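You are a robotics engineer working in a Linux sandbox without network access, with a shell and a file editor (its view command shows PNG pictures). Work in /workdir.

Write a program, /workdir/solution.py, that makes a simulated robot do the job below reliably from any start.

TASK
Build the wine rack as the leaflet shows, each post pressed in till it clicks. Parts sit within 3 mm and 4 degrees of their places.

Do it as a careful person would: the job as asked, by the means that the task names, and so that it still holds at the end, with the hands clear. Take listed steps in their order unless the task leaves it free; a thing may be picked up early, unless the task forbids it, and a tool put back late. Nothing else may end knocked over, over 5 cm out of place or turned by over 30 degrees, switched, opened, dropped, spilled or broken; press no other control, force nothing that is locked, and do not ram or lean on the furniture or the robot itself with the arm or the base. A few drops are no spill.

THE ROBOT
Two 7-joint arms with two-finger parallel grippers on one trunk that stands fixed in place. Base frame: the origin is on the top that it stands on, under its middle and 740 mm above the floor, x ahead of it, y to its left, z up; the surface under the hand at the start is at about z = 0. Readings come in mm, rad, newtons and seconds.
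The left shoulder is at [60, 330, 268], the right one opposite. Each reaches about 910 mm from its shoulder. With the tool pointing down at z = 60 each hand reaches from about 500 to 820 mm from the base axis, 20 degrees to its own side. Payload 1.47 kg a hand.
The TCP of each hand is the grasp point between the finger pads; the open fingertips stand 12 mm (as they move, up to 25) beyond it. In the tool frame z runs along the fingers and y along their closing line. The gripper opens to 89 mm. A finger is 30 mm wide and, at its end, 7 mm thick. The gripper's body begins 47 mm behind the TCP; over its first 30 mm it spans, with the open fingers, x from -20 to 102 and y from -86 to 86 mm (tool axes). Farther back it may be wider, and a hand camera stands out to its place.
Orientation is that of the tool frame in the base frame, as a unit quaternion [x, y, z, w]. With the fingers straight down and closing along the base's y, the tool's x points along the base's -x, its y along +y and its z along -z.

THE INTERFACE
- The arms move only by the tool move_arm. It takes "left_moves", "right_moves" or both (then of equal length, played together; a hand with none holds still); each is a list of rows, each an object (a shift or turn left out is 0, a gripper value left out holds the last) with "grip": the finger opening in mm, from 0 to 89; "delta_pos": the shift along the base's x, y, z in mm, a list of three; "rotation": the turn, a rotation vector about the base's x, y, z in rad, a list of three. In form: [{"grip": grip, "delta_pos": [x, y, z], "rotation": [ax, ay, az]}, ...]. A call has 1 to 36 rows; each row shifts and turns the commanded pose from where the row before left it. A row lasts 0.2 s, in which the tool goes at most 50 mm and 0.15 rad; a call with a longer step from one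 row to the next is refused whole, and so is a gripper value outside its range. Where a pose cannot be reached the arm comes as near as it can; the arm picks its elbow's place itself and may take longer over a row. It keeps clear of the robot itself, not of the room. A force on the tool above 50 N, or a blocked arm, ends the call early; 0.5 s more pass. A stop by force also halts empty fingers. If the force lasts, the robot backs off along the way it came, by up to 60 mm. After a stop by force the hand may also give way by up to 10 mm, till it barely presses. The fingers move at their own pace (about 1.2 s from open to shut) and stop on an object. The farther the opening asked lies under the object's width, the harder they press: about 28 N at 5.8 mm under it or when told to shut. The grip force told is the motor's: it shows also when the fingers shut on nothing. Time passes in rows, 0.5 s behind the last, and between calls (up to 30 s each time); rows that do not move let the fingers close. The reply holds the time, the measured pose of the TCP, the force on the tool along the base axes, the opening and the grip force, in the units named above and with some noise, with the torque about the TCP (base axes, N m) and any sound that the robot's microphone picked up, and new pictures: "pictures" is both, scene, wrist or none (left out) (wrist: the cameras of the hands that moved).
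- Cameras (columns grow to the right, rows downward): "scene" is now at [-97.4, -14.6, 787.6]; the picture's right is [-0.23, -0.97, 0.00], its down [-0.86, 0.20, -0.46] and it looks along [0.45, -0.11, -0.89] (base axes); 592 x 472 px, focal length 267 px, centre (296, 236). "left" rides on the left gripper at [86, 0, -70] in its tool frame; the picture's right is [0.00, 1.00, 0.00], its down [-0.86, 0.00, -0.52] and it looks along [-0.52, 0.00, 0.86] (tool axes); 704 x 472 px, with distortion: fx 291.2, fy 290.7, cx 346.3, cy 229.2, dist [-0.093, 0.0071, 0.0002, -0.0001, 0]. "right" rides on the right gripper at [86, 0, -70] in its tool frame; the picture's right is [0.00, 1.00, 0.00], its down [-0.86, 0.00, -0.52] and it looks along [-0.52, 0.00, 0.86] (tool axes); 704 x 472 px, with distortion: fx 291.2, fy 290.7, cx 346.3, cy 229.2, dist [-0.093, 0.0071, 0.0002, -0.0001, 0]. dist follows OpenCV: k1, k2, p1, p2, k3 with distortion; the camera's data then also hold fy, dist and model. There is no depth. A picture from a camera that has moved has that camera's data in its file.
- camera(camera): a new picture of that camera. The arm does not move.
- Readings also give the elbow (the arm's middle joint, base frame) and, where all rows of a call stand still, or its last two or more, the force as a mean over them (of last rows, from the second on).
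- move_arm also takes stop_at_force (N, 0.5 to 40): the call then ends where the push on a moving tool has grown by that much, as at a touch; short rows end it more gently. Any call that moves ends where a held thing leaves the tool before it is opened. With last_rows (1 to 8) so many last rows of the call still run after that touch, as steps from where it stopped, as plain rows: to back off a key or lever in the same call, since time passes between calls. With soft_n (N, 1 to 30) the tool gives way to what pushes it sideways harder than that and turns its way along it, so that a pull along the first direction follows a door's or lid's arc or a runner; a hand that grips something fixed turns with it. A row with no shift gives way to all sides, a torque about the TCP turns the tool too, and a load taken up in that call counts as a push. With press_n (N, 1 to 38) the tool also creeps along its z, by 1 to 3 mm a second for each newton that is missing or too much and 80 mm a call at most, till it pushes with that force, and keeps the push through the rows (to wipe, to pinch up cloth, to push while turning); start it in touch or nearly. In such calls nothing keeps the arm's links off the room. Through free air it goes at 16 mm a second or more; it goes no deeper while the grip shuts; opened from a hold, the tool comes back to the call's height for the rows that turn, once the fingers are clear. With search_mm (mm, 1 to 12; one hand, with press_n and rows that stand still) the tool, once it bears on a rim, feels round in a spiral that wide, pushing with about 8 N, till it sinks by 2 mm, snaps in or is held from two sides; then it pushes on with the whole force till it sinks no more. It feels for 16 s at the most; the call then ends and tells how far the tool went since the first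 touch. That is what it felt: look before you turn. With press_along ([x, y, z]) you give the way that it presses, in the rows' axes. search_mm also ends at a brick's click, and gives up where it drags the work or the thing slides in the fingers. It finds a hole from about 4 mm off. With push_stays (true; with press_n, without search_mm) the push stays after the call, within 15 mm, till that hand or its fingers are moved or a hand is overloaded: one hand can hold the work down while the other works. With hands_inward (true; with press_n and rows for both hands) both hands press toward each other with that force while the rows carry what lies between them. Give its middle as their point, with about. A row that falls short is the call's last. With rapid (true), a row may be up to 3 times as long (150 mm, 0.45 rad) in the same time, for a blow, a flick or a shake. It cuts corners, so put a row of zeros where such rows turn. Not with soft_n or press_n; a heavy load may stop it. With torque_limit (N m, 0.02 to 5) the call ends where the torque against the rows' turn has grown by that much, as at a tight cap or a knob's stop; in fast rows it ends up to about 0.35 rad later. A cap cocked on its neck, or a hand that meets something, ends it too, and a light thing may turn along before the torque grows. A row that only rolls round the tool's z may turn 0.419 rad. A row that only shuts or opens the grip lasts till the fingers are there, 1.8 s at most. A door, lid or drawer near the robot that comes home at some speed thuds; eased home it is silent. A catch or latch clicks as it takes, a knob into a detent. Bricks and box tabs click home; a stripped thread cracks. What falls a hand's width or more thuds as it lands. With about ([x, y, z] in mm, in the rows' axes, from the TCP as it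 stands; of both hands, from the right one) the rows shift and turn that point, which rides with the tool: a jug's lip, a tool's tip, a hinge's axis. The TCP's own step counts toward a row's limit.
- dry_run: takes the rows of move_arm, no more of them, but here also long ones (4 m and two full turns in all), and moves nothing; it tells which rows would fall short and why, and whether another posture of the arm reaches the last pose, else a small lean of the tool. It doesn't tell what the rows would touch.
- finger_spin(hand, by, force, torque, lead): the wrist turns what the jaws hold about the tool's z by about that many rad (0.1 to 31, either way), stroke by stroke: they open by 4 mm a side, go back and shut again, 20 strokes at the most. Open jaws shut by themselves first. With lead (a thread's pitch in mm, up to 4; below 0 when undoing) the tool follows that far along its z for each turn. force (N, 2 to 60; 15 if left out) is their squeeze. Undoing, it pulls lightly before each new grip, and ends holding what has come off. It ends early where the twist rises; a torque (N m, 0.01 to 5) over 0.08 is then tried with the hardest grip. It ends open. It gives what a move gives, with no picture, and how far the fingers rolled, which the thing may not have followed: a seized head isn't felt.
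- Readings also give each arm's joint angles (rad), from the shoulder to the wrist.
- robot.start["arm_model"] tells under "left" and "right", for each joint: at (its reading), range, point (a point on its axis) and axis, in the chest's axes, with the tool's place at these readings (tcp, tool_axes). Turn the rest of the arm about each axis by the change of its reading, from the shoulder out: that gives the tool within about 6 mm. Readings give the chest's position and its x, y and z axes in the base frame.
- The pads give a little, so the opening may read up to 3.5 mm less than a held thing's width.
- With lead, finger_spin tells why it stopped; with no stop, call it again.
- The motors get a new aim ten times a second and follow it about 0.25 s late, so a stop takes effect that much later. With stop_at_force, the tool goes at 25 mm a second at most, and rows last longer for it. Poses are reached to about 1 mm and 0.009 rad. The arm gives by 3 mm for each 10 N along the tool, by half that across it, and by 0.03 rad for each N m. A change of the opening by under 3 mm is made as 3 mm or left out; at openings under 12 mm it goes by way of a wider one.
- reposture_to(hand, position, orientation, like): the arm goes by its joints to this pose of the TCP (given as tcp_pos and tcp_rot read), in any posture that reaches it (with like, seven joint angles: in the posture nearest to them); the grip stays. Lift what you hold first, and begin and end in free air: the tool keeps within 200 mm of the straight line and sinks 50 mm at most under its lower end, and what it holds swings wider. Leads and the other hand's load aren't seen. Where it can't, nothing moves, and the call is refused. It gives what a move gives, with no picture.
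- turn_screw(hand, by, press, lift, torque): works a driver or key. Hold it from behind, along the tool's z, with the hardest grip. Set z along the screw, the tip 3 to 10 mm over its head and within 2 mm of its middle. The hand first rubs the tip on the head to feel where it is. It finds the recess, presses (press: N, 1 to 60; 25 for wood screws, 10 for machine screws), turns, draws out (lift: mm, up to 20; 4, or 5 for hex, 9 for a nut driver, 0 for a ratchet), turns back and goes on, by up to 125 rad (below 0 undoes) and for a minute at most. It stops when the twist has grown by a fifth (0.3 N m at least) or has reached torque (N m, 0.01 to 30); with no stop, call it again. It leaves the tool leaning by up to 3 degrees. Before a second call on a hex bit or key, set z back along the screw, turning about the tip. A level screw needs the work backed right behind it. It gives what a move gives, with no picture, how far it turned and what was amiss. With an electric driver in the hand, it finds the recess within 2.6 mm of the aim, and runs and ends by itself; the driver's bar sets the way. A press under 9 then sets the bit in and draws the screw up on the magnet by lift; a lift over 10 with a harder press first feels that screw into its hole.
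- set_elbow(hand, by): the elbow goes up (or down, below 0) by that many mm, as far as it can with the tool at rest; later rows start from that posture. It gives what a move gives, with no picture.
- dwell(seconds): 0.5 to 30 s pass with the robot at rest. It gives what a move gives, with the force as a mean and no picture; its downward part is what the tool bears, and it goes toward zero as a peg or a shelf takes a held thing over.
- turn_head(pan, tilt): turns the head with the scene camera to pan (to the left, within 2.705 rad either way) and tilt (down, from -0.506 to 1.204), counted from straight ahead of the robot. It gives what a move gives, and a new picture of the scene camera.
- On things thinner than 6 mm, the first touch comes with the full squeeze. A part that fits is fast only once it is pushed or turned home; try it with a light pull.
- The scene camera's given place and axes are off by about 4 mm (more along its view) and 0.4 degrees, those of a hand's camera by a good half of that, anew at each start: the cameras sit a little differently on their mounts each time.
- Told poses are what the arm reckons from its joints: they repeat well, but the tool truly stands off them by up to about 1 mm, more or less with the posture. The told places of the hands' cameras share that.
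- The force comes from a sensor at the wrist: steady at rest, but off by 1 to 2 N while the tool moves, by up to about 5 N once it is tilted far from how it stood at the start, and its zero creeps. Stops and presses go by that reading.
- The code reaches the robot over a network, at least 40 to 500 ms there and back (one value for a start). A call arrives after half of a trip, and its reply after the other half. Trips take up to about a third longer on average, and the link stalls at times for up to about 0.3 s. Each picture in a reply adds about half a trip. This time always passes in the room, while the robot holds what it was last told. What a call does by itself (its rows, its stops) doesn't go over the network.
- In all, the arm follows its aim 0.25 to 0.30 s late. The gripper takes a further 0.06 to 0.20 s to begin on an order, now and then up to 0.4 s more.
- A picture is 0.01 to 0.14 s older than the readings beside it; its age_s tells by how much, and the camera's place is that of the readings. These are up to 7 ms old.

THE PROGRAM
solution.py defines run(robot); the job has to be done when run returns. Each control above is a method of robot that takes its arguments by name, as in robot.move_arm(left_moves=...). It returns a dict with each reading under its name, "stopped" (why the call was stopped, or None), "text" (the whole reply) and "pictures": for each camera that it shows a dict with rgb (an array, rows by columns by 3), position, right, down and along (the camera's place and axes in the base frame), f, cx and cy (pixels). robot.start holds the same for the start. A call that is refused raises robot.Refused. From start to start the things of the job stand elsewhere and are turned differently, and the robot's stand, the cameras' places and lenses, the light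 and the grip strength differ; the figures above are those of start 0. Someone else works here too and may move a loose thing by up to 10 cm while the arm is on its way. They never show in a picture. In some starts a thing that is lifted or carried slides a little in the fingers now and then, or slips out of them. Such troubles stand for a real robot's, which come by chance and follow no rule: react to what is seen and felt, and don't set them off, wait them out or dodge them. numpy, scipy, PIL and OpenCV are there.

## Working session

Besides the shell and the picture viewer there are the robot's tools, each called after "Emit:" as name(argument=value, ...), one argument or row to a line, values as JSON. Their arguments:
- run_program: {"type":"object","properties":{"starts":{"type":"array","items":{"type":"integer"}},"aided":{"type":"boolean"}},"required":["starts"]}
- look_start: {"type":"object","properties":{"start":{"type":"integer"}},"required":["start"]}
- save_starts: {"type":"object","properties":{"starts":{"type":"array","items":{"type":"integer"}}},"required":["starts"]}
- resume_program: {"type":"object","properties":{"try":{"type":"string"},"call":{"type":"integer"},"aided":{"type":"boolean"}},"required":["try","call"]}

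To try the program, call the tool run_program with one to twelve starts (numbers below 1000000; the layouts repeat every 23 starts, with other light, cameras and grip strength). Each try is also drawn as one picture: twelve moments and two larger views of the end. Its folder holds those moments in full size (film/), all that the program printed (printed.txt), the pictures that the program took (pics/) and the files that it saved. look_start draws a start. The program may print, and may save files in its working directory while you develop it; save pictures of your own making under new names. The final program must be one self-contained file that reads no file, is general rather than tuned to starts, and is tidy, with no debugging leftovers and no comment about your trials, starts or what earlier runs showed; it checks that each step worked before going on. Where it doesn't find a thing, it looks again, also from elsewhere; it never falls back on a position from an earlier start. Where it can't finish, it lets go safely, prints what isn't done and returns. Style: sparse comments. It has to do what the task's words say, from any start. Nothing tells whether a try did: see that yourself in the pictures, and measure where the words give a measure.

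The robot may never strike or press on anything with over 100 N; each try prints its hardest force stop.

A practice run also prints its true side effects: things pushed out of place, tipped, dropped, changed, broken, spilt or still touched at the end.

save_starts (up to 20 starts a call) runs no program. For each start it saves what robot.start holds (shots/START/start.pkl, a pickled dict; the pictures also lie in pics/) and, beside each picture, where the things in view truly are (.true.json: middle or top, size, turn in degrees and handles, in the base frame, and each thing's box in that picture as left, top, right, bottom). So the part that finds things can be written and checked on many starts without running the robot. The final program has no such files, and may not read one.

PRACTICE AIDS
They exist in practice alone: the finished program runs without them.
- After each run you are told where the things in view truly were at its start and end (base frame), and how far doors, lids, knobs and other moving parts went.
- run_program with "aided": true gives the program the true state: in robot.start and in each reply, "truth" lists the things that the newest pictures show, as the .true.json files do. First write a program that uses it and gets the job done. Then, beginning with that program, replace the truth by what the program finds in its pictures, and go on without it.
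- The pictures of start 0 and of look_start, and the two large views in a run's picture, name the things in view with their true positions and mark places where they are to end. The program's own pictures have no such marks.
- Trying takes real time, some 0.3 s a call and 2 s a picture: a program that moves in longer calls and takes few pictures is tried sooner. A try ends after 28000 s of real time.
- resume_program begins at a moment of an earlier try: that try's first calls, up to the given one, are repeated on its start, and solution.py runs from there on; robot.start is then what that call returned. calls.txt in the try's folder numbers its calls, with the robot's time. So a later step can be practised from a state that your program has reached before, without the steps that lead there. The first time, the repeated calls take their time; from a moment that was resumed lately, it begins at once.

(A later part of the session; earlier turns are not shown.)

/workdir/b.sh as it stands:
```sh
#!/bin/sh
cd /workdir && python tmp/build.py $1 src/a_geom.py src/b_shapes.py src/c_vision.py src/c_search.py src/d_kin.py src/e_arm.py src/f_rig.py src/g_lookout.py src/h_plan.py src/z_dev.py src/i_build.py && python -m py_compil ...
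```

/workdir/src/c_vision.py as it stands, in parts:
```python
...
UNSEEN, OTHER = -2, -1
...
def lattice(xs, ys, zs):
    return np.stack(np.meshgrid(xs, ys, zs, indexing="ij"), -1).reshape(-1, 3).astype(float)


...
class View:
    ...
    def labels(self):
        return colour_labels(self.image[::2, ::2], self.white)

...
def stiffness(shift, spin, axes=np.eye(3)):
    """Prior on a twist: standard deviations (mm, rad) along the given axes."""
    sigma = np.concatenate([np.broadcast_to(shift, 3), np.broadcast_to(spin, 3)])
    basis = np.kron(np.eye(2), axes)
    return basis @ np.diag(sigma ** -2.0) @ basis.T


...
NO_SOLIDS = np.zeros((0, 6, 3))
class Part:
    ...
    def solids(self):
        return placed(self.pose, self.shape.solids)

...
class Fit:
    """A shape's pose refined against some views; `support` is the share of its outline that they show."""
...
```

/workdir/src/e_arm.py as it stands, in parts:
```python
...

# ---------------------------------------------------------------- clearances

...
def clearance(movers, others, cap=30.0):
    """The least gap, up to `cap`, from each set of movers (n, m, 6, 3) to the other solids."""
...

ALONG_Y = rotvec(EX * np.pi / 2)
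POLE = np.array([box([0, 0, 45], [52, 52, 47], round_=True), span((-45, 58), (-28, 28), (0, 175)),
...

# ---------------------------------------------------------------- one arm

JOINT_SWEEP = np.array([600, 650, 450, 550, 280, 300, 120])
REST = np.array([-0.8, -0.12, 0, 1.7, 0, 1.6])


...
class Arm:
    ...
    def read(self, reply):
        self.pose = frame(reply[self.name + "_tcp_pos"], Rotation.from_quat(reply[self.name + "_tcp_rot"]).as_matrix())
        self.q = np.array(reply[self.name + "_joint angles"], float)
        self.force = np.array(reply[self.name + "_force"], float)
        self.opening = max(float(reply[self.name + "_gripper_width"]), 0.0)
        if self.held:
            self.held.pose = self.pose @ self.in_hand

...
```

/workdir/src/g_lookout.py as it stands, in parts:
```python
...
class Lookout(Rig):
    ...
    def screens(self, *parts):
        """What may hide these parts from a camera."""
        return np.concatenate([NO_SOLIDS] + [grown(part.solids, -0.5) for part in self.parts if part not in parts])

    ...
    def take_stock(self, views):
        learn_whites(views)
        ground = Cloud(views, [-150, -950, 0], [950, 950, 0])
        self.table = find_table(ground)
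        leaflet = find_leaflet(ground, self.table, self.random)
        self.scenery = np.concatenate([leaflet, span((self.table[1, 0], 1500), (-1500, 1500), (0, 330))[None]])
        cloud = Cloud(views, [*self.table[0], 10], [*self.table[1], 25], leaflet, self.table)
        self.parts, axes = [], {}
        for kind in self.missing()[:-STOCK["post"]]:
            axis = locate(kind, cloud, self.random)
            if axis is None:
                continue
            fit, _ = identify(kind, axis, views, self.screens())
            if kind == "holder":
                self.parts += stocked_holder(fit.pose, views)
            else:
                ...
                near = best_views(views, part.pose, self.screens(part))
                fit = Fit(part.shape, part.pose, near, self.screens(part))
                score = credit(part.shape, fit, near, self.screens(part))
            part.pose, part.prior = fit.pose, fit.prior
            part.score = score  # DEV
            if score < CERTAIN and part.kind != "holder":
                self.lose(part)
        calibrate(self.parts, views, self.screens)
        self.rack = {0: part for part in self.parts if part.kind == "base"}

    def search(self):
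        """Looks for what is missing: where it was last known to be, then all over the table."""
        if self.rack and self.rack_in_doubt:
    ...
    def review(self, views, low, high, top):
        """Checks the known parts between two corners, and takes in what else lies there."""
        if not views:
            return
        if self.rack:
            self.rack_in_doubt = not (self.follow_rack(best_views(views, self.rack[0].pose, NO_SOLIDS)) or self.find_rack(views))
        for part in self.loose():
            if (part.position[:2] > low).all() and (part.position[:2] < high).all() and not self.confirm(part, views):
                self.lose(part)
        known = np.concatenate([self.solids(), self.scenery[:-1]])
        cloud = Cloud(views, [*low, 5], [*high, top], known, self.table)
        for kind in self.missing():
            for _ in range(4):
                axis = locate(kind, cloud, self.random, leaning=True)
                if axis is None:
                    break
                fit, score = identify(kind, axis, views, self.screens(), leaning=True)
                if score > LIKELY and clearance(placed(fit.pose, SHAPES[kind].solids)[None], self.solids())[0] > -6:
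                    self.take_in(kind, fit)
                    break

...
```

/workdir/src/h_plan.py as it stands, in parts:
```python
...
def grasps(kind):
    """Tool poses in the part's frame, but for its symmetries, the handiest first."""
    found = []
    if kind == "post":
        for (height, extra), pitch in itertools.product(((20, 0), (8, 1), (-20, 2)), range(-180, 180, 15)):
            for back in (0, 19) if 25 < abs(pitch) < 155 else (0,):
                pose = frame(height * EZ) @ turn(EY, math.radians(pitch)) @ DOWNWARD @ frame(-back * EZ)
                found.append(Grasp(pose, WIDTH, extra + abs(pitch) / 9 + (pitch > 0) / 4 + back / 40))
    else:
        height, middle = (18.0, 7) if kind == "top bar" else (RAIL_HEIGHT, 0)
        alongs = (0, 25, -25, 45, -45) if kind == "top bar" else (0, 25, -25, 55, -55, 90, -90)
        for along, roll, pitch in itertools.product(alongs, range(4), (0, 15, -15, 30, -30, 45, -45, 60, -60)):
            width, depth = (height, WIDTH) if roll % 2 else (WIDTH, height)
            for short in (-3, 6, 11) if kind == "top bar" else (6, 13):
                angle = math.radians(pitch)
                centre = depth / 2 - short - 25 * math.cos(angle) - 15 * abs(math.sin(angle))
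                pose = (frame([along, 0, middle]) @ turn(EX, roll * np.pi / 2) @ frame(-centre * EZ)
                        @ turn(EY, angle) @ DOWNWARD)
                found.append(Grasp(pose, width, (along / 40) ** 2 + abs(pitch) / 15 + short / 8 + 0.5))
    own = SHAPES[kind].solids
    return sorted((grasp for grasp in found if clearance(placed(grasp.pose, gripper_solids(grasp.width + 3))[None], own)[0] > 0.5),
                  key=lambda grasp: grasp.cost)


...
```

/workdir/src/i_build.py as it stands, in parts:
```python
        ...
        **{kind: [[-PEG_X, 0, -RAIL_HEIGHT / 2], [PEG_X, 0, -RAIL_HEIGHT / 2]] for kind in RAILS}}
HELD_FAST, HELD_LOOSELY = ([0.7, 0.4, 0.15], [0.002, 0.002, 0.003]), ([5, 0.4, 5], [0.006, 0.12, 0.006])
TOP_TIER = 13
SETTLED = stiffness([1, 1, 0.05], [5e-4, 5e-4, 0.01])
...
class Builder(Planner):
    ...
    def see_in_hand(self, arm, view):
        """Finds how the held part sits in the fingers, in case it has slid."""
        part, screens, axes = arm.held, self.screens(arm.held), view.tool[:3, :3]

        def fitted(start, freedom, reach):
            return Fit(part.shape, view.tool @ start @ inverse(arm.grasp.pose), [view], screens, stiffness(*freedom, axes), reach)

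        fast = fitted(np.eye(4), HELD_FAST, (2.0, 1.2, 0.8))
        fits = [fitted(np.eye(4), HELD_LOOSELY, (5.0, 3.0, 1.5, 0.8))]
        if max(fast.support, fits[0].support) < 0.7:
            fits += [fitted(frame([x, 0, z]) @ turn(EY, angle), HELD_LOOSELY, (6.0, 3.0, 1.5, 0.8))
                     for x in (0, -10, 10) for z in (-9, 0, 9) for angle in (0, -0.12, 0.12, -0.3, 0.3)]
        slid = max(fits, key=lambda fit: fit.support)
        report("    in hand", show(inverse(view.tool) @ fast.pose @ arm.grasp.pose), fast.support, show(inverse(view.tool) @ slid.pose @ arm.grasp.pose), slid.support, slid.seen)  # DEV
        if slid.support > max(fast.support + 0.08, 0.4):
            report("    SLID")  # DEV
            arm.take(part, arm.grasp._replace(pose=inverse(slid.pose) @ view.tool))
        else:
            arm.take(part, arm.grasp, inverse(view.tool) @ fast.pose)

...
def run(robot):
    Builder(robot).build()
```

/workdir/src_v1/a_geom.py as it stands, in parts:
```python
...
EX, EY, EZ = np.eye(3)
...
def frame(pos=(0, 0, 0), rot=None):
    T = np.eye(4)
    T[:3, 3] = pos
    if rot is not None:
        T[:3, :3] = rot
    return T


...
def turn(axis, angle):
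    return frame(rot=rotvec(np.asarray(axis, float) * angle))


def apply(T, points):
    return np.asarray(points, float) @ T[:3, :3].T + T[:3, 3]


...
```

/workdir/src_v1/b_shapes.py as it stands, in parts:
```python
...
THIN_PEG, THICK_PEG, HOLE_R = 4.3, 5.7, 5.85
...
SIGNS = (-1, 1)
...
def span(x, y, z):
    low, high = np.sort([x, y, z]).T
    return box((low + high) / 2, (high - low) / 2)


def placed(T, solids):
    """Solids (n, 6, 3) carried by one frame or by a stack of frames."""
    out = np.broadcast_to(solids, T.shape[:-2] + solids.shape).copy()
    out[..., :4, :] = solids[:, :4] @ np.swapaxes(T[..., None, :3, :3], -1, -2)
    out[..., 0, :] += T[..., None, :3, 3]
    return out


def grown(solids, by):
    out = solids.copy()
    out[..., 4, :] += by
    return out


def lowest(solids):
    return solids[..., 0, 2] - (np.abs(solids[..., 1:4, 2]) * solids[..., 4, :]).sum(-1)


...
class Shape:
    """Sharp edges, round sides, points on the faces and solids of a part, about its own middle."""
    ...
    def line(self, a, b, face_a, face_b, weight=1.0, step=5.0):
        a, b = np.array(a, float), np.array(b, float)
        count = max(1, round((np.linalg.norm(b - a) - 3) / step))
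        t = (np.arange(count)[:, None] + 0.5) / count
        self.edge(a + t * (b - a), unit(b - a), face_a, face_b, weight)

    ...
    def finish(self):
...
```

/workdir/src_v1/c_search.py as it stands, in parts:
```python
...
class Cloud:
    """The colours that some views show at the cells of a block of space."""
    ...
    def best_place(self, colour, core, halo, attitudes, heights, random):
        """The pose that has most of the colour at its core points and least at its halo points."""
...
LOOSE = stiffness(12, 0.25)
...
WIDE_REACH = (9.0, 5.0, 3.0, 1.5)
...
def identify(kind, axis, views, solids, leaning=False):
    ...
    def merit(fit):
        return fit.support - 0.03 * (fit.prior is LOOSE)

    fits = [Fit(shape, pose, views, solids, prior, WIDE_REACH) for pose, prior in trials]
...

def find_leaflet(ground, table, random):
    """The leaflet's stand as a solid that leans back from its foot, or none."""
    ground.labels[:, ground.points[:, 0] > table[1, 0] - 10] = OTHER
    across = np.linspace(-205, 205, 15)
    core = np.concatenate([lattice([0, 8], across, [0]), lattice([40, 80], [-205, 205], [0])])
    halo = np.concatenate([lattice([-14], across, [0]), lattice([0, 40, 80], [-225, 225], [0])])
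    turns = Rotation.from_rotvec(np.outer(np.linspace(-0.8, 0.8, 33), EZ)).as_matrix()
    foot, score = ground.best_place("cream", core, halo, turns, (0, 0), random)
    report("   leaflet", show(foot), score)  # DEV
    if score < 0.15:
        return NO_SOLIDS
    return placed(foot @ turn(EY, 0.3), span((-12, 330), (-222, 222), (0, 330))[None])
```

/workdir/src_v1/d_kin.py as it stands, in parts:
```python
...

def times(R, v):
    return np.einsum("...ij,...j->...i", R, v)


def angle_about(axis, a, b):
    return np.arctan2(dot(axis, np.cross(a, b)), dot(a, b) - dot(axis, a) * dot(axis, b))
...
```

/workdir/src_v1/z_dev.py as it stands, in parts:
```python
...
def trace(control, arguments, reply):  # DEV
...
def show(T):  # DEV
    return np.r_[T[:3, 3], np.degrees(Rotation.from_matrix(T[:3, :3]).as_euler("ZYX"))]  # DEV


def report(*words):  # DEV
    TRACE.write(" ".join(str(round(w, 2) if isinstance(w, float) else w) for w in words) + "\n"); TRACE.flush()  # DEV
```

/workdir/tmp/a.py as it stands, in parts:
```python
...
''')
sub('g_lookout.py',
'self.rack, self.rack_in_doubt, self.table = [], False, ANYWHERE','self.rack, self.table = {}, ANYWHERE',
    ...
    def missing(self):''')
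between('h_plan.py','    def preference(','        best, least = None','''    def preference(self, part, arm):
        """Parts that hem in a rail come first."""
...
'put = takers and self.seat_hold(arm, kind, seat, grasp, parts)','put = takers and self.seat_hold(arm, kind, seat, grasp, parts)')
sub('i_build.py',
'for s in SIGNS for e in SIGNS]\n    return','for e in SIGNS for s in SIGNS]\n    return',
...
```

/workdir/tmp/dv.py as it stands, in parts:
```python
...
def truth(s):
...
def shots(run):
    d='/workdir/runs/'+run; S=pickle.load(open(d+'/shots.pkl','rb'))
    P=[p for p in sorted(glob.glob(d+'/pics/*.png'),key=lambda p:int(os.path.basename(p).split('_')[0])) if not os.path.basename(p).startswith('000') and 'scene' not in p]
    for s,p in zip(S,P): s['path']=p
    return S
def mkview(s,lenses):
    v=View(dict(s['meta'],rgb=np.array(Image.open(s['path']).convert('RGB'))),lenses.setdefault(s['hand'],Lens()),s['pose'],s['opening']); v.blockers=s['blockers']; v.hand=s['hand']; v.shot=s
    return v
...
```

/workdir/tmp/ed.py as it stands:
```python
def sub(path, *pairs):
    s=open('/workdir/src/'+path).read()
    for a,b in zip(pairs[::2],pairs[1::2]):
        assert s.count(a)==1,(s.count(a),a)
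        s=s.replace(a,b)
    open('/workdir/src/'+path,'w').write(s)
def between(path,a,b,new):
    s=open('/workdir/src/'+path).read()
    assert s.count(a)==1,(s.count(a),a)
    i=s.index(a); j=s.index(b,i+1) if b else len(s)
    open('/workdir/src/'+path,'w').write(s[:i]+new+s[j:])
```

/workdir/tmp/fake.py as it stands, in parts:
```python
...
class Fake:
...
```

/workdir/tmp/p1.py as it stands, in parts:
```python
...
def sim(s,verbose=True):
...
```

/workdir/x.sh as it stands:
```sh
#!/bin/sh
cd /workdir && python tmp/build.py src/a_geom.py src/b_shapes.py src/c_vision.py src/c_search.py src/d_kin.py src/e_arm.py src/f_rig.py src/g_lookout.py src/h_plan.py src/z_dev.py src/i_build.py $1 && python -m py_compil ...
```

View /workdir/tmp/m.png

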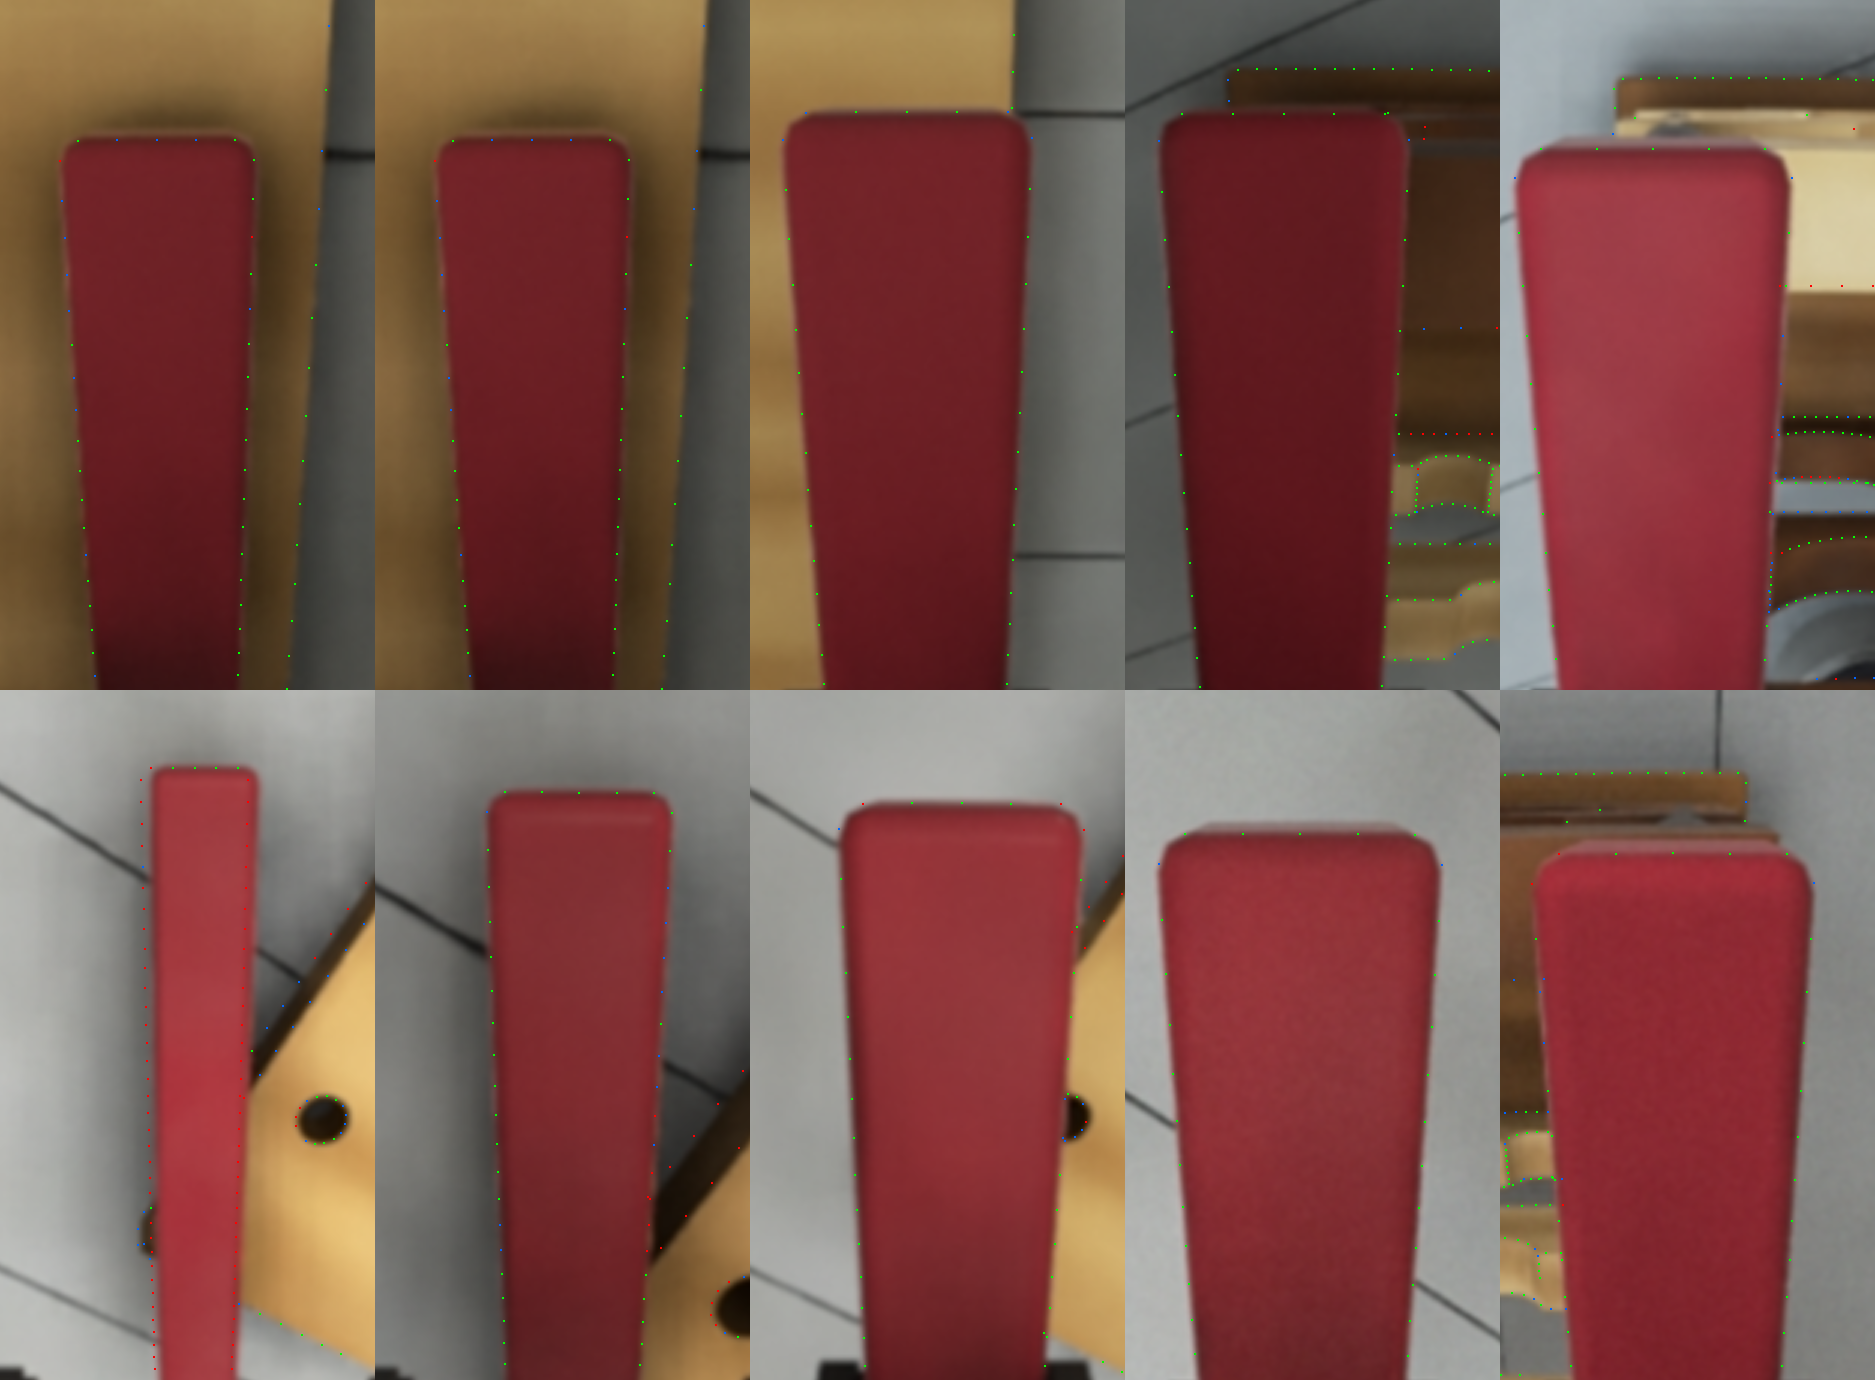

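```bash
cd /workdir/tmp && python - <<'E'
from ed import *
sub('i_build.py',"""HELD_FAST, HELD_LOOSELY = ([0.7, 0.4, 0.15], [0.002, 0.002, 0.003]), ([5, 0.4, 5], [0.006, 0.12, 0.006])
""","""HELD_FAST, HELD_LOOSELY = ([0.7, 0.4, 0.15], [0.002, 0.002, 0.003]), ([0.8, 0.4, 5], [0.006, 0.12, 0.006])
ASTRAY = ([5, 0.4, 5], [0.006, 0.12, 0.006])
""","turn(EY, angle), HELD_LOOSELY,","turn(EY, angle), ASTRAY,")
sub('b_shapes.py',"""SHAPES = {"base\"""","""def leaflet_shape():
    \"\"\"The board that shows the steps, upright on the middle of its foot.\"\"\"
    shape = Shape("cream")
    shape.line([0, -211, 0], [0, 211, 0], -EX, -EZ, step=8.0)
    for s in SIGNS:
        shape.line([0, s * 211, 0], [0, s * 211, 297], -EX, s * EY, step=6.0)
    shape.solids.append(span((0, 330), (-211, 211), (0, 320)))
    return shape.finish()


LEAFLET = leaflet_shape()
SHAPES = {"base\"""")
between('c_search.py','def find_leaflet',None,'''def find_leaflet(ground, table, random):
    """The rough pose of the leaflet's board, which leans back from its foot, or None."""
    ground.labels[:, ground.points[:, 0] > table[1, 0] - 10] = OTHER
    across = np.linspace(-205, 205, 15)
    core = np.concatenate([lattice([0, 8], across, [0]), lattice([40, 80], [-205, 205], [0])])
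    halo = np.concatenate([lattice([-14], across, [0]), lattice([0, 40, 80], [-225, 225], [0])])
    turns = Rotation.from_rotvec(np.outer(np.linspace(-0.8, 0.8, 33), EZ)).as_matrix()
    foot, score = ground.best_place("cream", core, halo, turns, (0, 0), random)
    report("   leaflet", show(foot), score)  # DEV
    return foot @ frame(-7 * EX) @ turn(EY, 0.5) if score > 0.15 else None


def leaflet_solids(pose, views=(), screens=NO_SOLIDS):
    """The space that the leaflet takes up, with a margin that is slim if the views show its edges well."""
    if pose is None:
        return NO_SOLIDS
    fit = Fit(LEAFLET, pose, views, screens, stiffness([20, 20, 0.1], [0.002, 0.02, 0.1]), WIDE_REACH)
    report("   leaflet", show(fit.pose), fit.support)  # DEV
    pose, margin = (fit.pose, [2, 8, 0]) if fit.support > 0.55 else (pose, [8, 14, 0])
    return placed(pose, grown(LEAFLET.solids, margin))
''')
sub('g_lookout.py',"""        self.scenery = np.concatenate([leaflet, span((self.table[1, 0], 1500), (-1500, 1500), (0, 330))[None]])
        cloud = Cloud(views, [*self.table[0], 10], [*self.table[1], 25], leaflet, self.table)
""","""        cloud = Cloud(views, [*self.table[0], 10], [*self.table[1], 25], leaflet_solids(leaflet), self.table)
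""","""        self.rack = {0: part for part in self.parts if part.kind == "base"}
""","""        self.rack = {0: part for part in self.parts if part.kind == "base"}
        beyond = span((self.table[1, 0], 1500), (-1500, 1500), (0, 330))
        self.scenery = np.concatenate([leaflet_solids(leaflet, views, self.screens()), [beyond]])
""")
E
cat c3.py; ls ../runs | head -50 | tr '\n' ' '
```

```text
from fake import *
import g_lookout; from g_lookout import *
g_lookout.report=c_search.report; g_lookout.show=show
def stock(s,name=None):
    V=views(name or f'010_start{s}'); L=Lookout(Fake(s)); L.take_stock(V); return V,L
if __name__=='__main__':
  VERB[0]=len(sys.argv)==2
  for s in map(int,sys.argv[1:]):
    t=time.time(); V,L=stock(s,'008_start12' if s==12 else None); T=truth(s); print('==',s,round(time.time()-t),L.missing(),[np.r_[v.lens.error[:3,3],1000*Rotation.from_matrix(v.lens.error[:3,:3]).as_rotvec()] for v in (V[0],V[-1])])
    for k in STOCK:
        P=[p for p in L.parts if p.kind==k]; E=[]
        for p in P:
            q=min([q for q in T if q.kind==k],key=lambda q:np.linalg.norm(q.position-p.position)); E.append(p.position-q.position)
            if k=='top bar': print('     ',show(p.pose),q.tilt)
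        print('  ',k,np.array([p.score for p in P]),np.mean(E,0),np.abs(E).max(0))
003_start1 004_start1 005_start1 006_start1 007_start1 008_start0 008_start12 008_start21 009_start21 009_start3 010_start23 010_start24 010_start25 010_start26 010_start27 010_start28 010_start29 010_start30 010_start31 010_start32 010_start33 010_start34 011_start2 011_start4 012_start1 012_start2 012_start4 012_start7 013_start1 013_start7 014_start1 015_start1 016_start1 016_start13 016_start2 016_start4 016_start7 017_start13 018_start0 019_start0 019_start16 019_start4 019_start9 020_start47 020_start48 020_start51 020_start53 020_start58 020_start59 020_start60 
```

```bash
cd /workdir/tmp && cat > p2.py <<'E'
import p1
from p1 import *
def world(run):
    s=int(run.split('start')[1]); B=Builder(Fake(s)); L={}; V=[mkview(x,L) for x in shots(run)[:12]]
    VERB[0]=False; said=[]
    c_search.report=lambda *a: said.append(a) if 'leaflet' in a[0] else None
    B.take_stock(V); print(run,B.missing(),[(a[1][[0,1,3,4]],round(a[2],2)) for a in said[::2]])
    return B
p1.world=world
for r in sys.argv[1:]: sim(r)
E
(python p2.py 020_start60 010_start23 010_start24 010_start25 010_start26 010_start27 010_start28 010_start29 019_start16 > p1a.txt 2>&1 &) ; python p2.py 010_start30 010_start31 010_start32 010_start33 010_start34 020_start58 020_start59 020_start64  > p1b.txt 2>&1; sleep 45; cat p1a.txt p1b.txt | sed 's/ RELAY [^]]*\] [^]]*\]/ RELAY/g' | sed -E 's/\([-0-9]+,-?0°,o44 c[0-9.\/]+ [0-9]+s\)//g'
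```

```text
020_start60 [] [(array([562.98, -95.44,   0.37,   0.  ]), np.float64(0.72)), (array([555.73, -96.03,   0.2 ,  28.82]), np.float64(0.79))]
020_start60 cpu 19 robot 217 nR bR(0,-0°,o35 c2.1/1.0 0s) pR pR pL pL nL(0,15°,o44 c2.6/0.7 1s) bL(-55,-15°,o44 c2.7/0.8 3s) pL pL pL pL(20,-15°,o44 c1.5/0.6 1s) nL bL(-25,-0°,o35 c3.6/0.5 0s) tL tR RELAY
Traceback (most recent call last):
  File "/workdir/tmp/p2.py", line 10, in <module>
    for r in sys.argv[1:]: sim(r)
                           ~~~^^^
  File "/workdir/tmp/p1.py", line 12, in sim
    B=world(s); out=[]; t0=time.time()
  File "/workdir/tmp/p2.py", line 4, in world
    s=int(run.split('start')[1]); B=Builder(Fake(s)); L={}; V=[mkview(x,L) for x in shots(run)[:12]]
                                                               ~~~~~~^^^^^
  File "/workdir/tmp/dv.py", line 52, in mkview
    v=View(dict(s['meta'],rgb=np.array(Image.open(s['path']).convert('RGB'))),lenses.setdefault(s['hand'],Lens()),s['pose'],s['opening']); v.blockers=s['blockers']; v.hand=s['hand']; v.shot=s
                                                  ~^^^^^^^^
KeyError: 'path'
Traceback (most recent call last):
  File "/workdir/tmp/p2.py", line 10, in <module>
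    for r in sys.argv[1:]: sim(r)
                           ~~~^^^
  File "/workdir/tmp/p1.py", line 12, in sim
    B=world(s); out=[]; t0=time.time()
  File "/workdir/tmp/p2.py", line 4, in world
    s=int(run.split('start')[1]); B=Builder(Fake(s)); L={}; V=[mkview(x,L) for x in shots(run)[:12]]
                                                               ~~~~~~^^^^^
  File "/workdir/tmp/dv.py", line 52, in mkview
    v=View(dict(s['meta'],rgb=np.array(Image.open(s['path']).convert('RGB'))),lenses.setdefault(s['hand'],Lens()),s['pose'],s['opening']); v.blockers=s['blockers']; v.hand=s['hand']; v.shot=s
                                                  ~^^^^^^^^
KeyError: 'path'
```

```bash
cd /workdir && for d in runs/*; do echo -n "$(basename $d):$(ls $d/pics 2>/dev/null | wc -l) "; done; echo; df -h /workdir | tail -1
```

```text
003_start1:1 004_start1:0 005_start1:0 006_start1:0 007_start1:0 008_start0:0 008_start12:0 008_start21:0 009_start21:0 009_start3:0 010_start23:0 010_start24:0 010_start25:0 010_start26:0 010_start27:0 010_start28:0 010_start29:0 010_start30:0 010_start31:0 010_start32:0 010_start33:0 010_start34:0 011_start2:0 011_start4:0 012_start1:0 012_start2:0 012_start4:0 012_start7:0 013_start1:6 013_start7:6 014_start1:6 015_start1:6 016_start1:216 016_start13:278 016_start2:542 016_start4:528 016_start7:278 017_start13:54 018_start0:6 019_start0:166 019_start16:136 019_start4:164 019_start9:154 020_start47:234 020_start48:280 020_start51:244 020_start53:210 020_start58:276 020_start59:244 020_start60:180 020_start64:244 
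/dev/vda        252G  2.7G   79G   4% /
```

```bash
cd /workdir/tmp && (python p2.py 019_start16 019_start0 019_start4 019_start9 020_start47 020_start48 > p1a.txt 2>&1 &) ; python p2.py 020_start51 020_start53 020_start58 020_start59 020_start64  > p1b.txt 2>&1; sleep 45; cat p1a.txt p1b.txt | sed 's/ RELAY [^]]*\] [^]]*\]/ RELAY/g' | sed -E 's/\([-0-9]+,-?0°,o44 c[0-9.\/]+ [0-9]+s\)//g'
```

```text
019_start16 [] [(array([ 510.14, -235.6 ,   -3.58,    0.  ]), np.float64(0.77)), (array([ 505.91, -235.06,   -3.19,   28.79]), np.float64(0.82))]
019_start16 cpu 13 robot 207 nR bR pR pR pR pL nL bL(-55,-15°,o44 c1.4/0.5 2s) pL pL pL(20,-15°,o44 c1.1/0.4 1s) pR(20,-15°,o44 c2.0/0.5 1s) nL bL(0,-0°,o35 c3.0/0.6 0s) tL tR
019_start0 [] [(array([ 511.09, -490.78,   -0.83,    0.  ]), np.float64(0.74)), (array([ 507.34, -491.33,   -0.13,   28.86]), np.float64(0.77))]
019_start0 cpu 20 robot 215 nL bR pR pR(20,-15°,o44 c0.6/1.2 1s) pR pR nR bR(-25,-15°,o44 c3.3/0.4 1s) pR pR pR pR(20,-15°,o44 c0.7/0.3 1s) nR bR(0,-0°,o35 c2.5/0.5 0s) tR tL(25,0°,o40 c2.3/1.0 6s) RELAY
019_start4 [] [(array([ 536.55, -161.22,    1.38,    0.  ]), np.float64(0.76)), (array([ 531.99, -161.35,    1.85,   28.57]), np.float64(0.77))]
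019_start4 cpu 9 robot 207 nL bL pL pL pL pL nL bL pL pL pL pL(20,-15°,o44 c1.3/0.5 1s) nL(0,-15°,o44 c3.2/0.5 1s) bL(-25,-15°,o44 c3.1/1.0 1s) tL tR(0,-15°,o44 c1.1/2.3 1s)
019_start9 [] [(array([ 559.23, -346.64,    1.7 ,    0.  ]), np.float64(0.82)), (array([ 552.4 , -346.88,    2.21,   28.79]), np.float64(0.78))]
019_start9 cpu 18 robot 236 nL(0,-0°,o35 c2.9/1.1 1s) bL pL pL pL pR nR bR pR pR pR(20,-15°,o44 c1.5/0.5 2s) pL(20,-15°,o44 c1.8/0.4 1s) nL bR(0,-0°,o35 c2.5/0.6 1s) tL tR RELAY
020_start47 [] [(array([ 512.84, -130.36,    0.53,    0.  ]), np.float64(0.71)), (array([ 504.83, -126.76,    1.47,   29.35]), np.float64(0.73))]
020_start47 cpu 17 robot 224 nL bL pL pL pL pL(20,-15°,o44 c1.2/1.2 2s) nL bL pR pR pR pL(36,-30°,o44 c2.1/0.7 2s) nL(0,-15°,o29 c3.4/0.4 1s) bL(0,-0°,o35 c3.0/0.7 0s) tL tR RELAY
020_start48 [] [(array([ 534.01, -432.06,   -4.34,    0.  ]), np.float64(0.79)), (array([ 525.57, -428.71,   -3.6 ,   27.99]), np.float64(0.83))]
020_start48 cpu 17 robot 224 nL bL pL pL pR pR nR bR pR pR pR pR(20,-15°,o44 c3.4/0.7 1s) nL bR(0,-15°,o29 c3.1/0.6 1s) tL tR RELAY
020_start51 [] [(array([ 537.69, -308.71,    8.76,    0.  ]), np.float64(0.77)), (array([ 530.28, -307.22,    8.95,   28.67]), np.float64(0.74))]
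020_start51 cpu 17 robot 225 nL bL pL pR pR pR(20,-15°,o44 c1.1/1.1 1s) nR bR pR(20,-15°,o44 c2.1/0.5 1s) pL pL pL(20,-15°,o44 c1.0/0.5 1s) nL bL(25,-15°,o35 c3.6/0.5 1s) tL tR(-25,0°,o40 c2.2/0.7 5s) RELAY
020_start53 [] [(array([ 566.03, -339.76,   -0.54,    0.  ]), np.float64(0.78)), (array([ 558.33, -339.9 ,   -0.17,   28.65]), np.float64(0.76))]
020_start53 cpu 27 robot 216 nL bL pL(20,-15°,o44 c0.7/0.8 1s) pR(20,-15°,o44 c0.7/1.6 1s) pR pR nR bR pR(20,-15°,o44 c1.4/0.3 2s) pR(20,-15°,o44 c2.2/1.0 1s) pL pL(20,-15°,o44 c2.0/0.4 1s) nL bR(0,-0°,o35 c2.3/0.5 0s) tL RELAY NONE top bar[array([ 325.97, -479.39,    5.21,   -0.11,   -0.2 ,  -89.74])]
020_start58 [] [(array([ 553.7 , -364.92,   -3.14,    0.  ]), np.float64(0.8)), (array([ 550.59, -361.7 ,   -2.37,   27.97]), np.float64(0.82))]
020_start58 cpu 19 robot 223 nL bL pL pL pL pR nR bR pR pR pL(20,-15°,o44 c2.1/0.9 2s) pR(20,-15°,o44 c1.3/1.0 1s) nR(-25,-0°,o35 c2.7/0.6 0s) bR tR tR(-25,15°,o44 c3.4/2.7 6s) RELAY
020_start59 [] [(array([ 554.81, -251.45,    0.17,    0.  ]), np.float64(0.78)), (array([ 547.75, -251.37,    0.68,   28.77]), np.float64(0.79))]
020_start59 cpu 26 robot 236 nL bL pL pL pR pR nR bR pR pR(20,-15°,o44 c1.3/0.4 2s) pL pL(20,-15°,o44 c1.8/0.4 1s) nL(-25,-15°,o44 c1.5/0.9 1s) bR(0,-0°,o35 c2.9/0.4 1s) tR(-25,0°,o40 c0.6/0.7 6s) RELAY tL RELAY
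020_start64 [] [(array([ 562.81, -450.31,   -0.88,    0.  ]), np.float64(0.81)), (array([ 556.93, -447.36,    0.41,   27.88]), np.float64(0.74))]
020_start64 cpu 13 robot 204 nL bR pR(20,-15°,o44 c0.8/1.1 1s) pR pR pR nR bR pR pL pL pL(20,-15°,o44 c1.5/0.5 1s) nL bR(-25,-30°,o44 c2.9/0.7 3s) tR tL
```

```bash
cd /workdir/tmp && python - <<'E'
from ed import *
# move the clearance functions ahead of the search
s=open('/workdir/src/e_arm.py').read()
i=s.index('# ---------------------------------------------------------------- clearances'); j=s.index('ALONG_Y =')
block=s[i:j]
open('/workdir/src/e_arm.py','w').write(s[:i]+s[j:].replace('ALONG_Y =','# ---------------------------------------------------------------- one arm\n\nALONG_Y =',1).replace('''

# ---------------------------------------------------------------- one arm

JOINT_SWEEP''','JOINT_SWEEP'))
open('/workdir/src/b_shapes.py','a').write('\n\n'+block.rstrip()+'''


def sunk(shape, pose, others):
    """How deep a part in this pose would be in the table or, pegs aside, in the other solids."""
    own = placed(pose, shape.solids)
    bodies = [solids[solids[:, 4, 0] > HOLE_R] for solids in (own, others)]
    return -min(lowest(own).min(), clearance(bodies[0][None], bodies[1])[0])
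''')
sub('d_kin.py','''def times(R, v):
    return np.einsum("...ij,...j->...i", R, v)


''','')
sub('a_geom.py','''def apply(T, points):''','''def times(R, v):
    return np.einsum("...ij,...j->...i", R, v)


def apply(T, points):''')
sub('c_search.py',"""        return fit.support - 0.03 * (fit.prior is LOOSE)
""","""        return fit.support - 0.03 * (fit.prior is LOOSE) - 0.03 * max(sunk(shape, fit.pose, solids) - 3, 0)
""")
sub('g_lookout.py',"clearance(placed(fit.pose, SHAPES[kind].solids)[None], self.solids())[0] > -6:","sunk(SHAPES[kind], fit.pose, self.solids()) < 6:")
sub('h_plan.py',"+ short / 8 + 0.5))","+ short / 8 + (depth - short < 10) + 0.5))")
E
sed -n 1,22p ../src/e_arm.py; cat > c5.py <<'E'
from p1 import *
def check(run):
    s=int(run.split('start')[1]); B=Builder(Fake(s)); L={}; V=[mkview(x,L) for x in shots(run)[:12]]
    VERB[0]=len(sys.argv)==2; B.take_stock(V); T=truth(s); worst={}
    out=[]
    for p in B.parts:
        q=min([q for q in T if q.kind==p.kind],key=lambda q:np.linalg.norm(q.position-p.position)); e=p.position-q.position
        if p.kind=='top bar': out.append((e,show(p.pose)[3:],q.tilt,round(float(p.score),2)))
        elif p.kind!='holder': worst[p.kind]=max(worst.get(p.kind,0),round(float(np.linalg.norm(e)),1))
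    print(run,B.missing(),worst,*out,flush=True)
for r in sys.argv[1:]: check(r)
E
(python c5.py 019_start16 019_start0 019_start4 019_start9 020_start47 020_start48 016_start2 > p1a.txt 2>&1 &) ; python c5.py 020_start51 020_start53 020_start58 020_start59 020_start64 020_start60 016_start7 > p1b.txt 2>&1; sleep 5; cat p1a.txt p1b.txt | sed 's/array//g'
```

```text
from c_search import *  # DEV
from d_kin import *  # DEV


# ---------------------------------------------------------------- one arm

ALONG_Y = rotvec(EX * np.pi / 2)
POLE = np.array([box([0, 0, 45], [52, 52, 47], round_=True), span((-45, 58), (-28, 28), (0, 175)),
                 span((-35, 35), (-28, 28), (0, 700)), span((-150, 35), (-70, 70), (690, 860))])
LIMBS = [(0, span((-50, 50), (-92, 92), (-112, 0))), (0, box([0, 0, 0], [55, 55, 92], ALONG_Y, True)),
         (1, span((-48, 48), (-88, 88), (0, 140))), (1, box([0, 0, 190], [46, 46, 55], round_=True)),
         (2, span((-44, 55), (-85, 85), (215, 315))), (2, box([52, 0, 293], [50, 50, 100], ALONG_Y, True)),
         (3, span((-68, 30), (-90, 90), (285, 400))), (3, box([-25, 0, 455], [46, 46, 60], round_=True)),
         (4, span((-63, 8), (-72, 72), (515, 675))), (5, span((-142, 10), (-55, 55), (593, 680)))]
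JOINT_SWEEP = np.array([600, 650, 450, 550, 280, 300, 120])
REST = np.array([-0.8, -0.12, 0, 1.7, 0, 1.6])


def lineage(node):
    return [node[0]] + (lineage(node[1]) if node[1] else [])


019_start16 [] {'base': 0.7, 'post': 0.6, 'neck rail': 0.3, 'bottle rail': 0.5} (([ 0.39, -0.4 , -0.49]), ([11.97,  0.1 ,  2.15]), 0, 0.77) (([ 0.76,  0.76, -0.57]), ([171.94,   0.11,  -1.61]), 0, 0.79)
019_start0 [] {'base': 0.4, 'post': 1.1, 'neck rail': 0.6, 'bottle rail': 1.0} (([ 0.62, -1.07,  0.4 ]), ([42.17, -0.32, -1.35]), 0, 0.89) (([-0.21, -0.06, -0.72]), ([ 25.56,  -0.09, -88.97]), 90, 0.82)
019_start4 [] {'base': 0.8, 'post': 0.5, 'neck rail': 0.4, 'bottle rail': 0.6} (([-0.29, -0.58, -0.55]), ([8.91, 0.31, 1.39]), 0, 0.79) (([ 0.35,  0.12, -0.39]), ([ 8.73,  0.04, -0.36]), 0, 0.82)
019_start9 [] {'base': 0.6, 'post': 0.7, 'neck rail': 0.9, 'bottle rail': 0.9} (([-0.13,  0.53, -0.8 ]), ([119.95,  -0.63,  -3.92]), 0, 0.79) (([ 0.3 , -0.39, -0.06]), ([ 40.11,   0.18, 179.74]), 180, 0.87)
020_start47 [] {'base': 0.3, 'post': 0.9, 'neck rail': 0.8, 'bottle rail': 0.9} (([-1.  ,  0.66,  0.13]), ([31.77,  2.53, -1.25]), 5, 0.7) (([-1.08,  0.91, -0.35]), ([141.9 ,  -0.06, 179.68]), 180, 0.86)
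020_start48 [] {'base': 0.8, 'post': 1.1, 'neck rail': 1.4, 'bottle rail': 1.3} (([1.04, 0.9 , 0.24]), ([23.9 , -0.01,  1.07]), 0, 0.8) (([ 1.1 , -0.68,  0.72]), ([ 25.23,  -0.07, 177.68]), 180, 0.84)
016_start2 [] {'base': 0.7, 'post': 0.5, 'neck rail': 0.8, 'bottle rail': 0.7} (([ 0.67,  0.94, -0.6 ]), ([24.07, -0.14,  1.71]), 0, 0.84) (([-0.23, -0.33, -0.08]), ([ 25.18,  -0.03, 178.58]), 180, 0.85)
020_start51 [] {'base': 0.9, 'post': 0.7, 'neck rail': 0.8, 'bottle rail': 1.3} (([ 0.85,  0.64, -0.48]), ([ 5.34,  0.03, 92.02]), 90, 0.82) (([ 0.14, -0.15, -0.1 ]), ([ 0.07,  0.11, -0.49]), 0, 0.87)
020_start53 [] {'base': 0.5, 'post': 0.5, 'neck rail': 0.7, 'bottle rail': 0.7} (([ 0.01,  0.17, -0.77]), ([160.11,  -0.29,  -0.62]), 0, 0.77) (([-0.97,  0.87, -0.31]), ([-0.08, -0.  ,  1.69]), 0, 0.84)
020_start58 [] {'base': 0.8, 'post': 1.2, 'neck rail': 0.3, 'bottle rail': 1.2} (([ 0.07, -0.06, -0.27]), ([22.32, -0.05,  0.89]), 0, 0.91) (([   3.29, -539.66,   -0.17]), ([  74.9 ,    0.07, -178.78]), 0, 0.93)
020_start59 [] {'base': 0.1, 'post': 1.0, 'neck rail': 0.2, 'bottle rail': 0.9} (([-0.44,  0.74, -0.6 ]), ([52.7 , -0.04, 91.08]), 90, 0.83) (([ 0.31, -0.25, -0.4 ]), ([ 157.98,    0.12, -179.96]), 180, 0.84)
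020_start64 [] {'base': 0.9, 'post': 0.5, 'neck rail': 0.8, 'bottle rail': 0.7} (([ 0.27,  0.08, -0.33]), ([26.32, -0.37, -2.27]), 0, 0.8) (([ 0.97,  0.59, -0.22]), ([36.3 ,  0.17, -1.69]), 0, 0.81)
020_start60 [] {'base': 0.7, 'post': 0.8, 'neck rail': 1.0, 'bottle rail': 1.3} (([ 0.32, -0.91, -0.33]), ([ 138.13,    0.17, -179.72]), 180, 0.79) (([ 0.01,  0.53, -0.29]), ([ 0.  , -0.11, -0.13]), 0, 0.9)
016_start7 [] {'base': 1.3, 'post': 1.2, 'neck rail': 1.4, 'bottle rail': 1.0} (([1.22, 0.32, 0.47]), ([160.03,   0.23,  -0.01]), 0, 0.73) (([ 0.35, -0.48, -1.12]), ([-0.02, -0.16,  1.24]), 0, 0.77)
```

```bash
cd /workdir && python - <<'E'
import glob,re,numpy as np
for f in sorted(glob.glob('runs/01[1-9]*/trace.txt')+glob.glob('runs/02*/trace.txt')):
    L=open(f).read().split('\n'); kind=''; g=None
    for i,l in enumerate(L):
        if l.startswith('STEP'): kind=' '.join(l.split()[1:-2])
        m=re.match(r'   #(\d+) t=(\d+)/\d+ (\w+) (.*?) -> \[(.*?)\] F\[.*?\] w([-0-9.]+)(.*)',l)
        if not m: continue
        p=np.array(m.group(5).split(','),float); t=int(m.group(2))
        if ' 0.0 ' in m.group(4) and 'rows [0 0 0]' in m.group(4) and float(m.group(6))>15: g=(int(m.group(1)),t,p); prev=p
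        if 'left the tool' in l and g: print(f[5:16],kind,'calls',int(m.group(1))-g[0],'dt',t-g[1],m.group(4)[:22],'grip',g[2].round(),'prev',prev.round(),'at',p.round(),'thud' in l)
        prev=p
E
```

```text
016_start1/ 7 neck rail calls 4 dt 4 rep dq 0.74  grip [354. 271.  31.] prev [354. 271. 142.] at [354. 271. 141.] False
019_start4/ 1 neck rail calls 4 dt 5 rep dq 0.05  grip [358. 383.  31.] prev [357. 383. 142.] at [409. 140. 163.] False
019_start4/ 6 post calls 4 dt 5 rep dq 1.32  grip [ 375. -214.   72.] prev [ 374. -214.  181.] at [384. -97. 267.] True
020_start48 15 top bar calls 2 dt 3 4 rows [-3.2  7.8 89.6 grip [526. 203.  33.] prev [526. 205.  53.] at [522. 213. 136.] False
020_start48 15 top bar calls 5 dt 8 rep dq 0.45  grip [456.  45. 185.] prev [358. 636. 390.] at [491.  20. 361.] True
020_start58 8 bottle rail calls 2 dt 3 4 rows [ 0.   0.1 89.9 grip [ 386. -329.   31.] prev [ 386. -330.   51.] at [ 386. -330.  142.] False
020_start60 1 neck rail calls 2 dt 3 4 rows [-0.  -0.1 89.9 grip [137.  83.  38.] prev [137.  84.  59.] at [138.  83. 137.] False
```

```bash
cd /workdir && sort -k3 -n tmp/mem.txt | sed -n '1p;$p'; awk 'NR%25==0' tmp/mem.txt | head; free -m; ./b.sh
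```

```text
21:40:48 922 0.01 17
21:42:28 1313 5.73 17
21:47:49 1213 0.47 17
21:56:09 1032 0.54 13
22:04:30 368 0.09 1
22:12:51 350 0.95 1
               total        used        free      shared  buff/cache   available
Mem:            3984         351        3352          13         512        3633
Swap:              0           0           0
2118 solution.py
```

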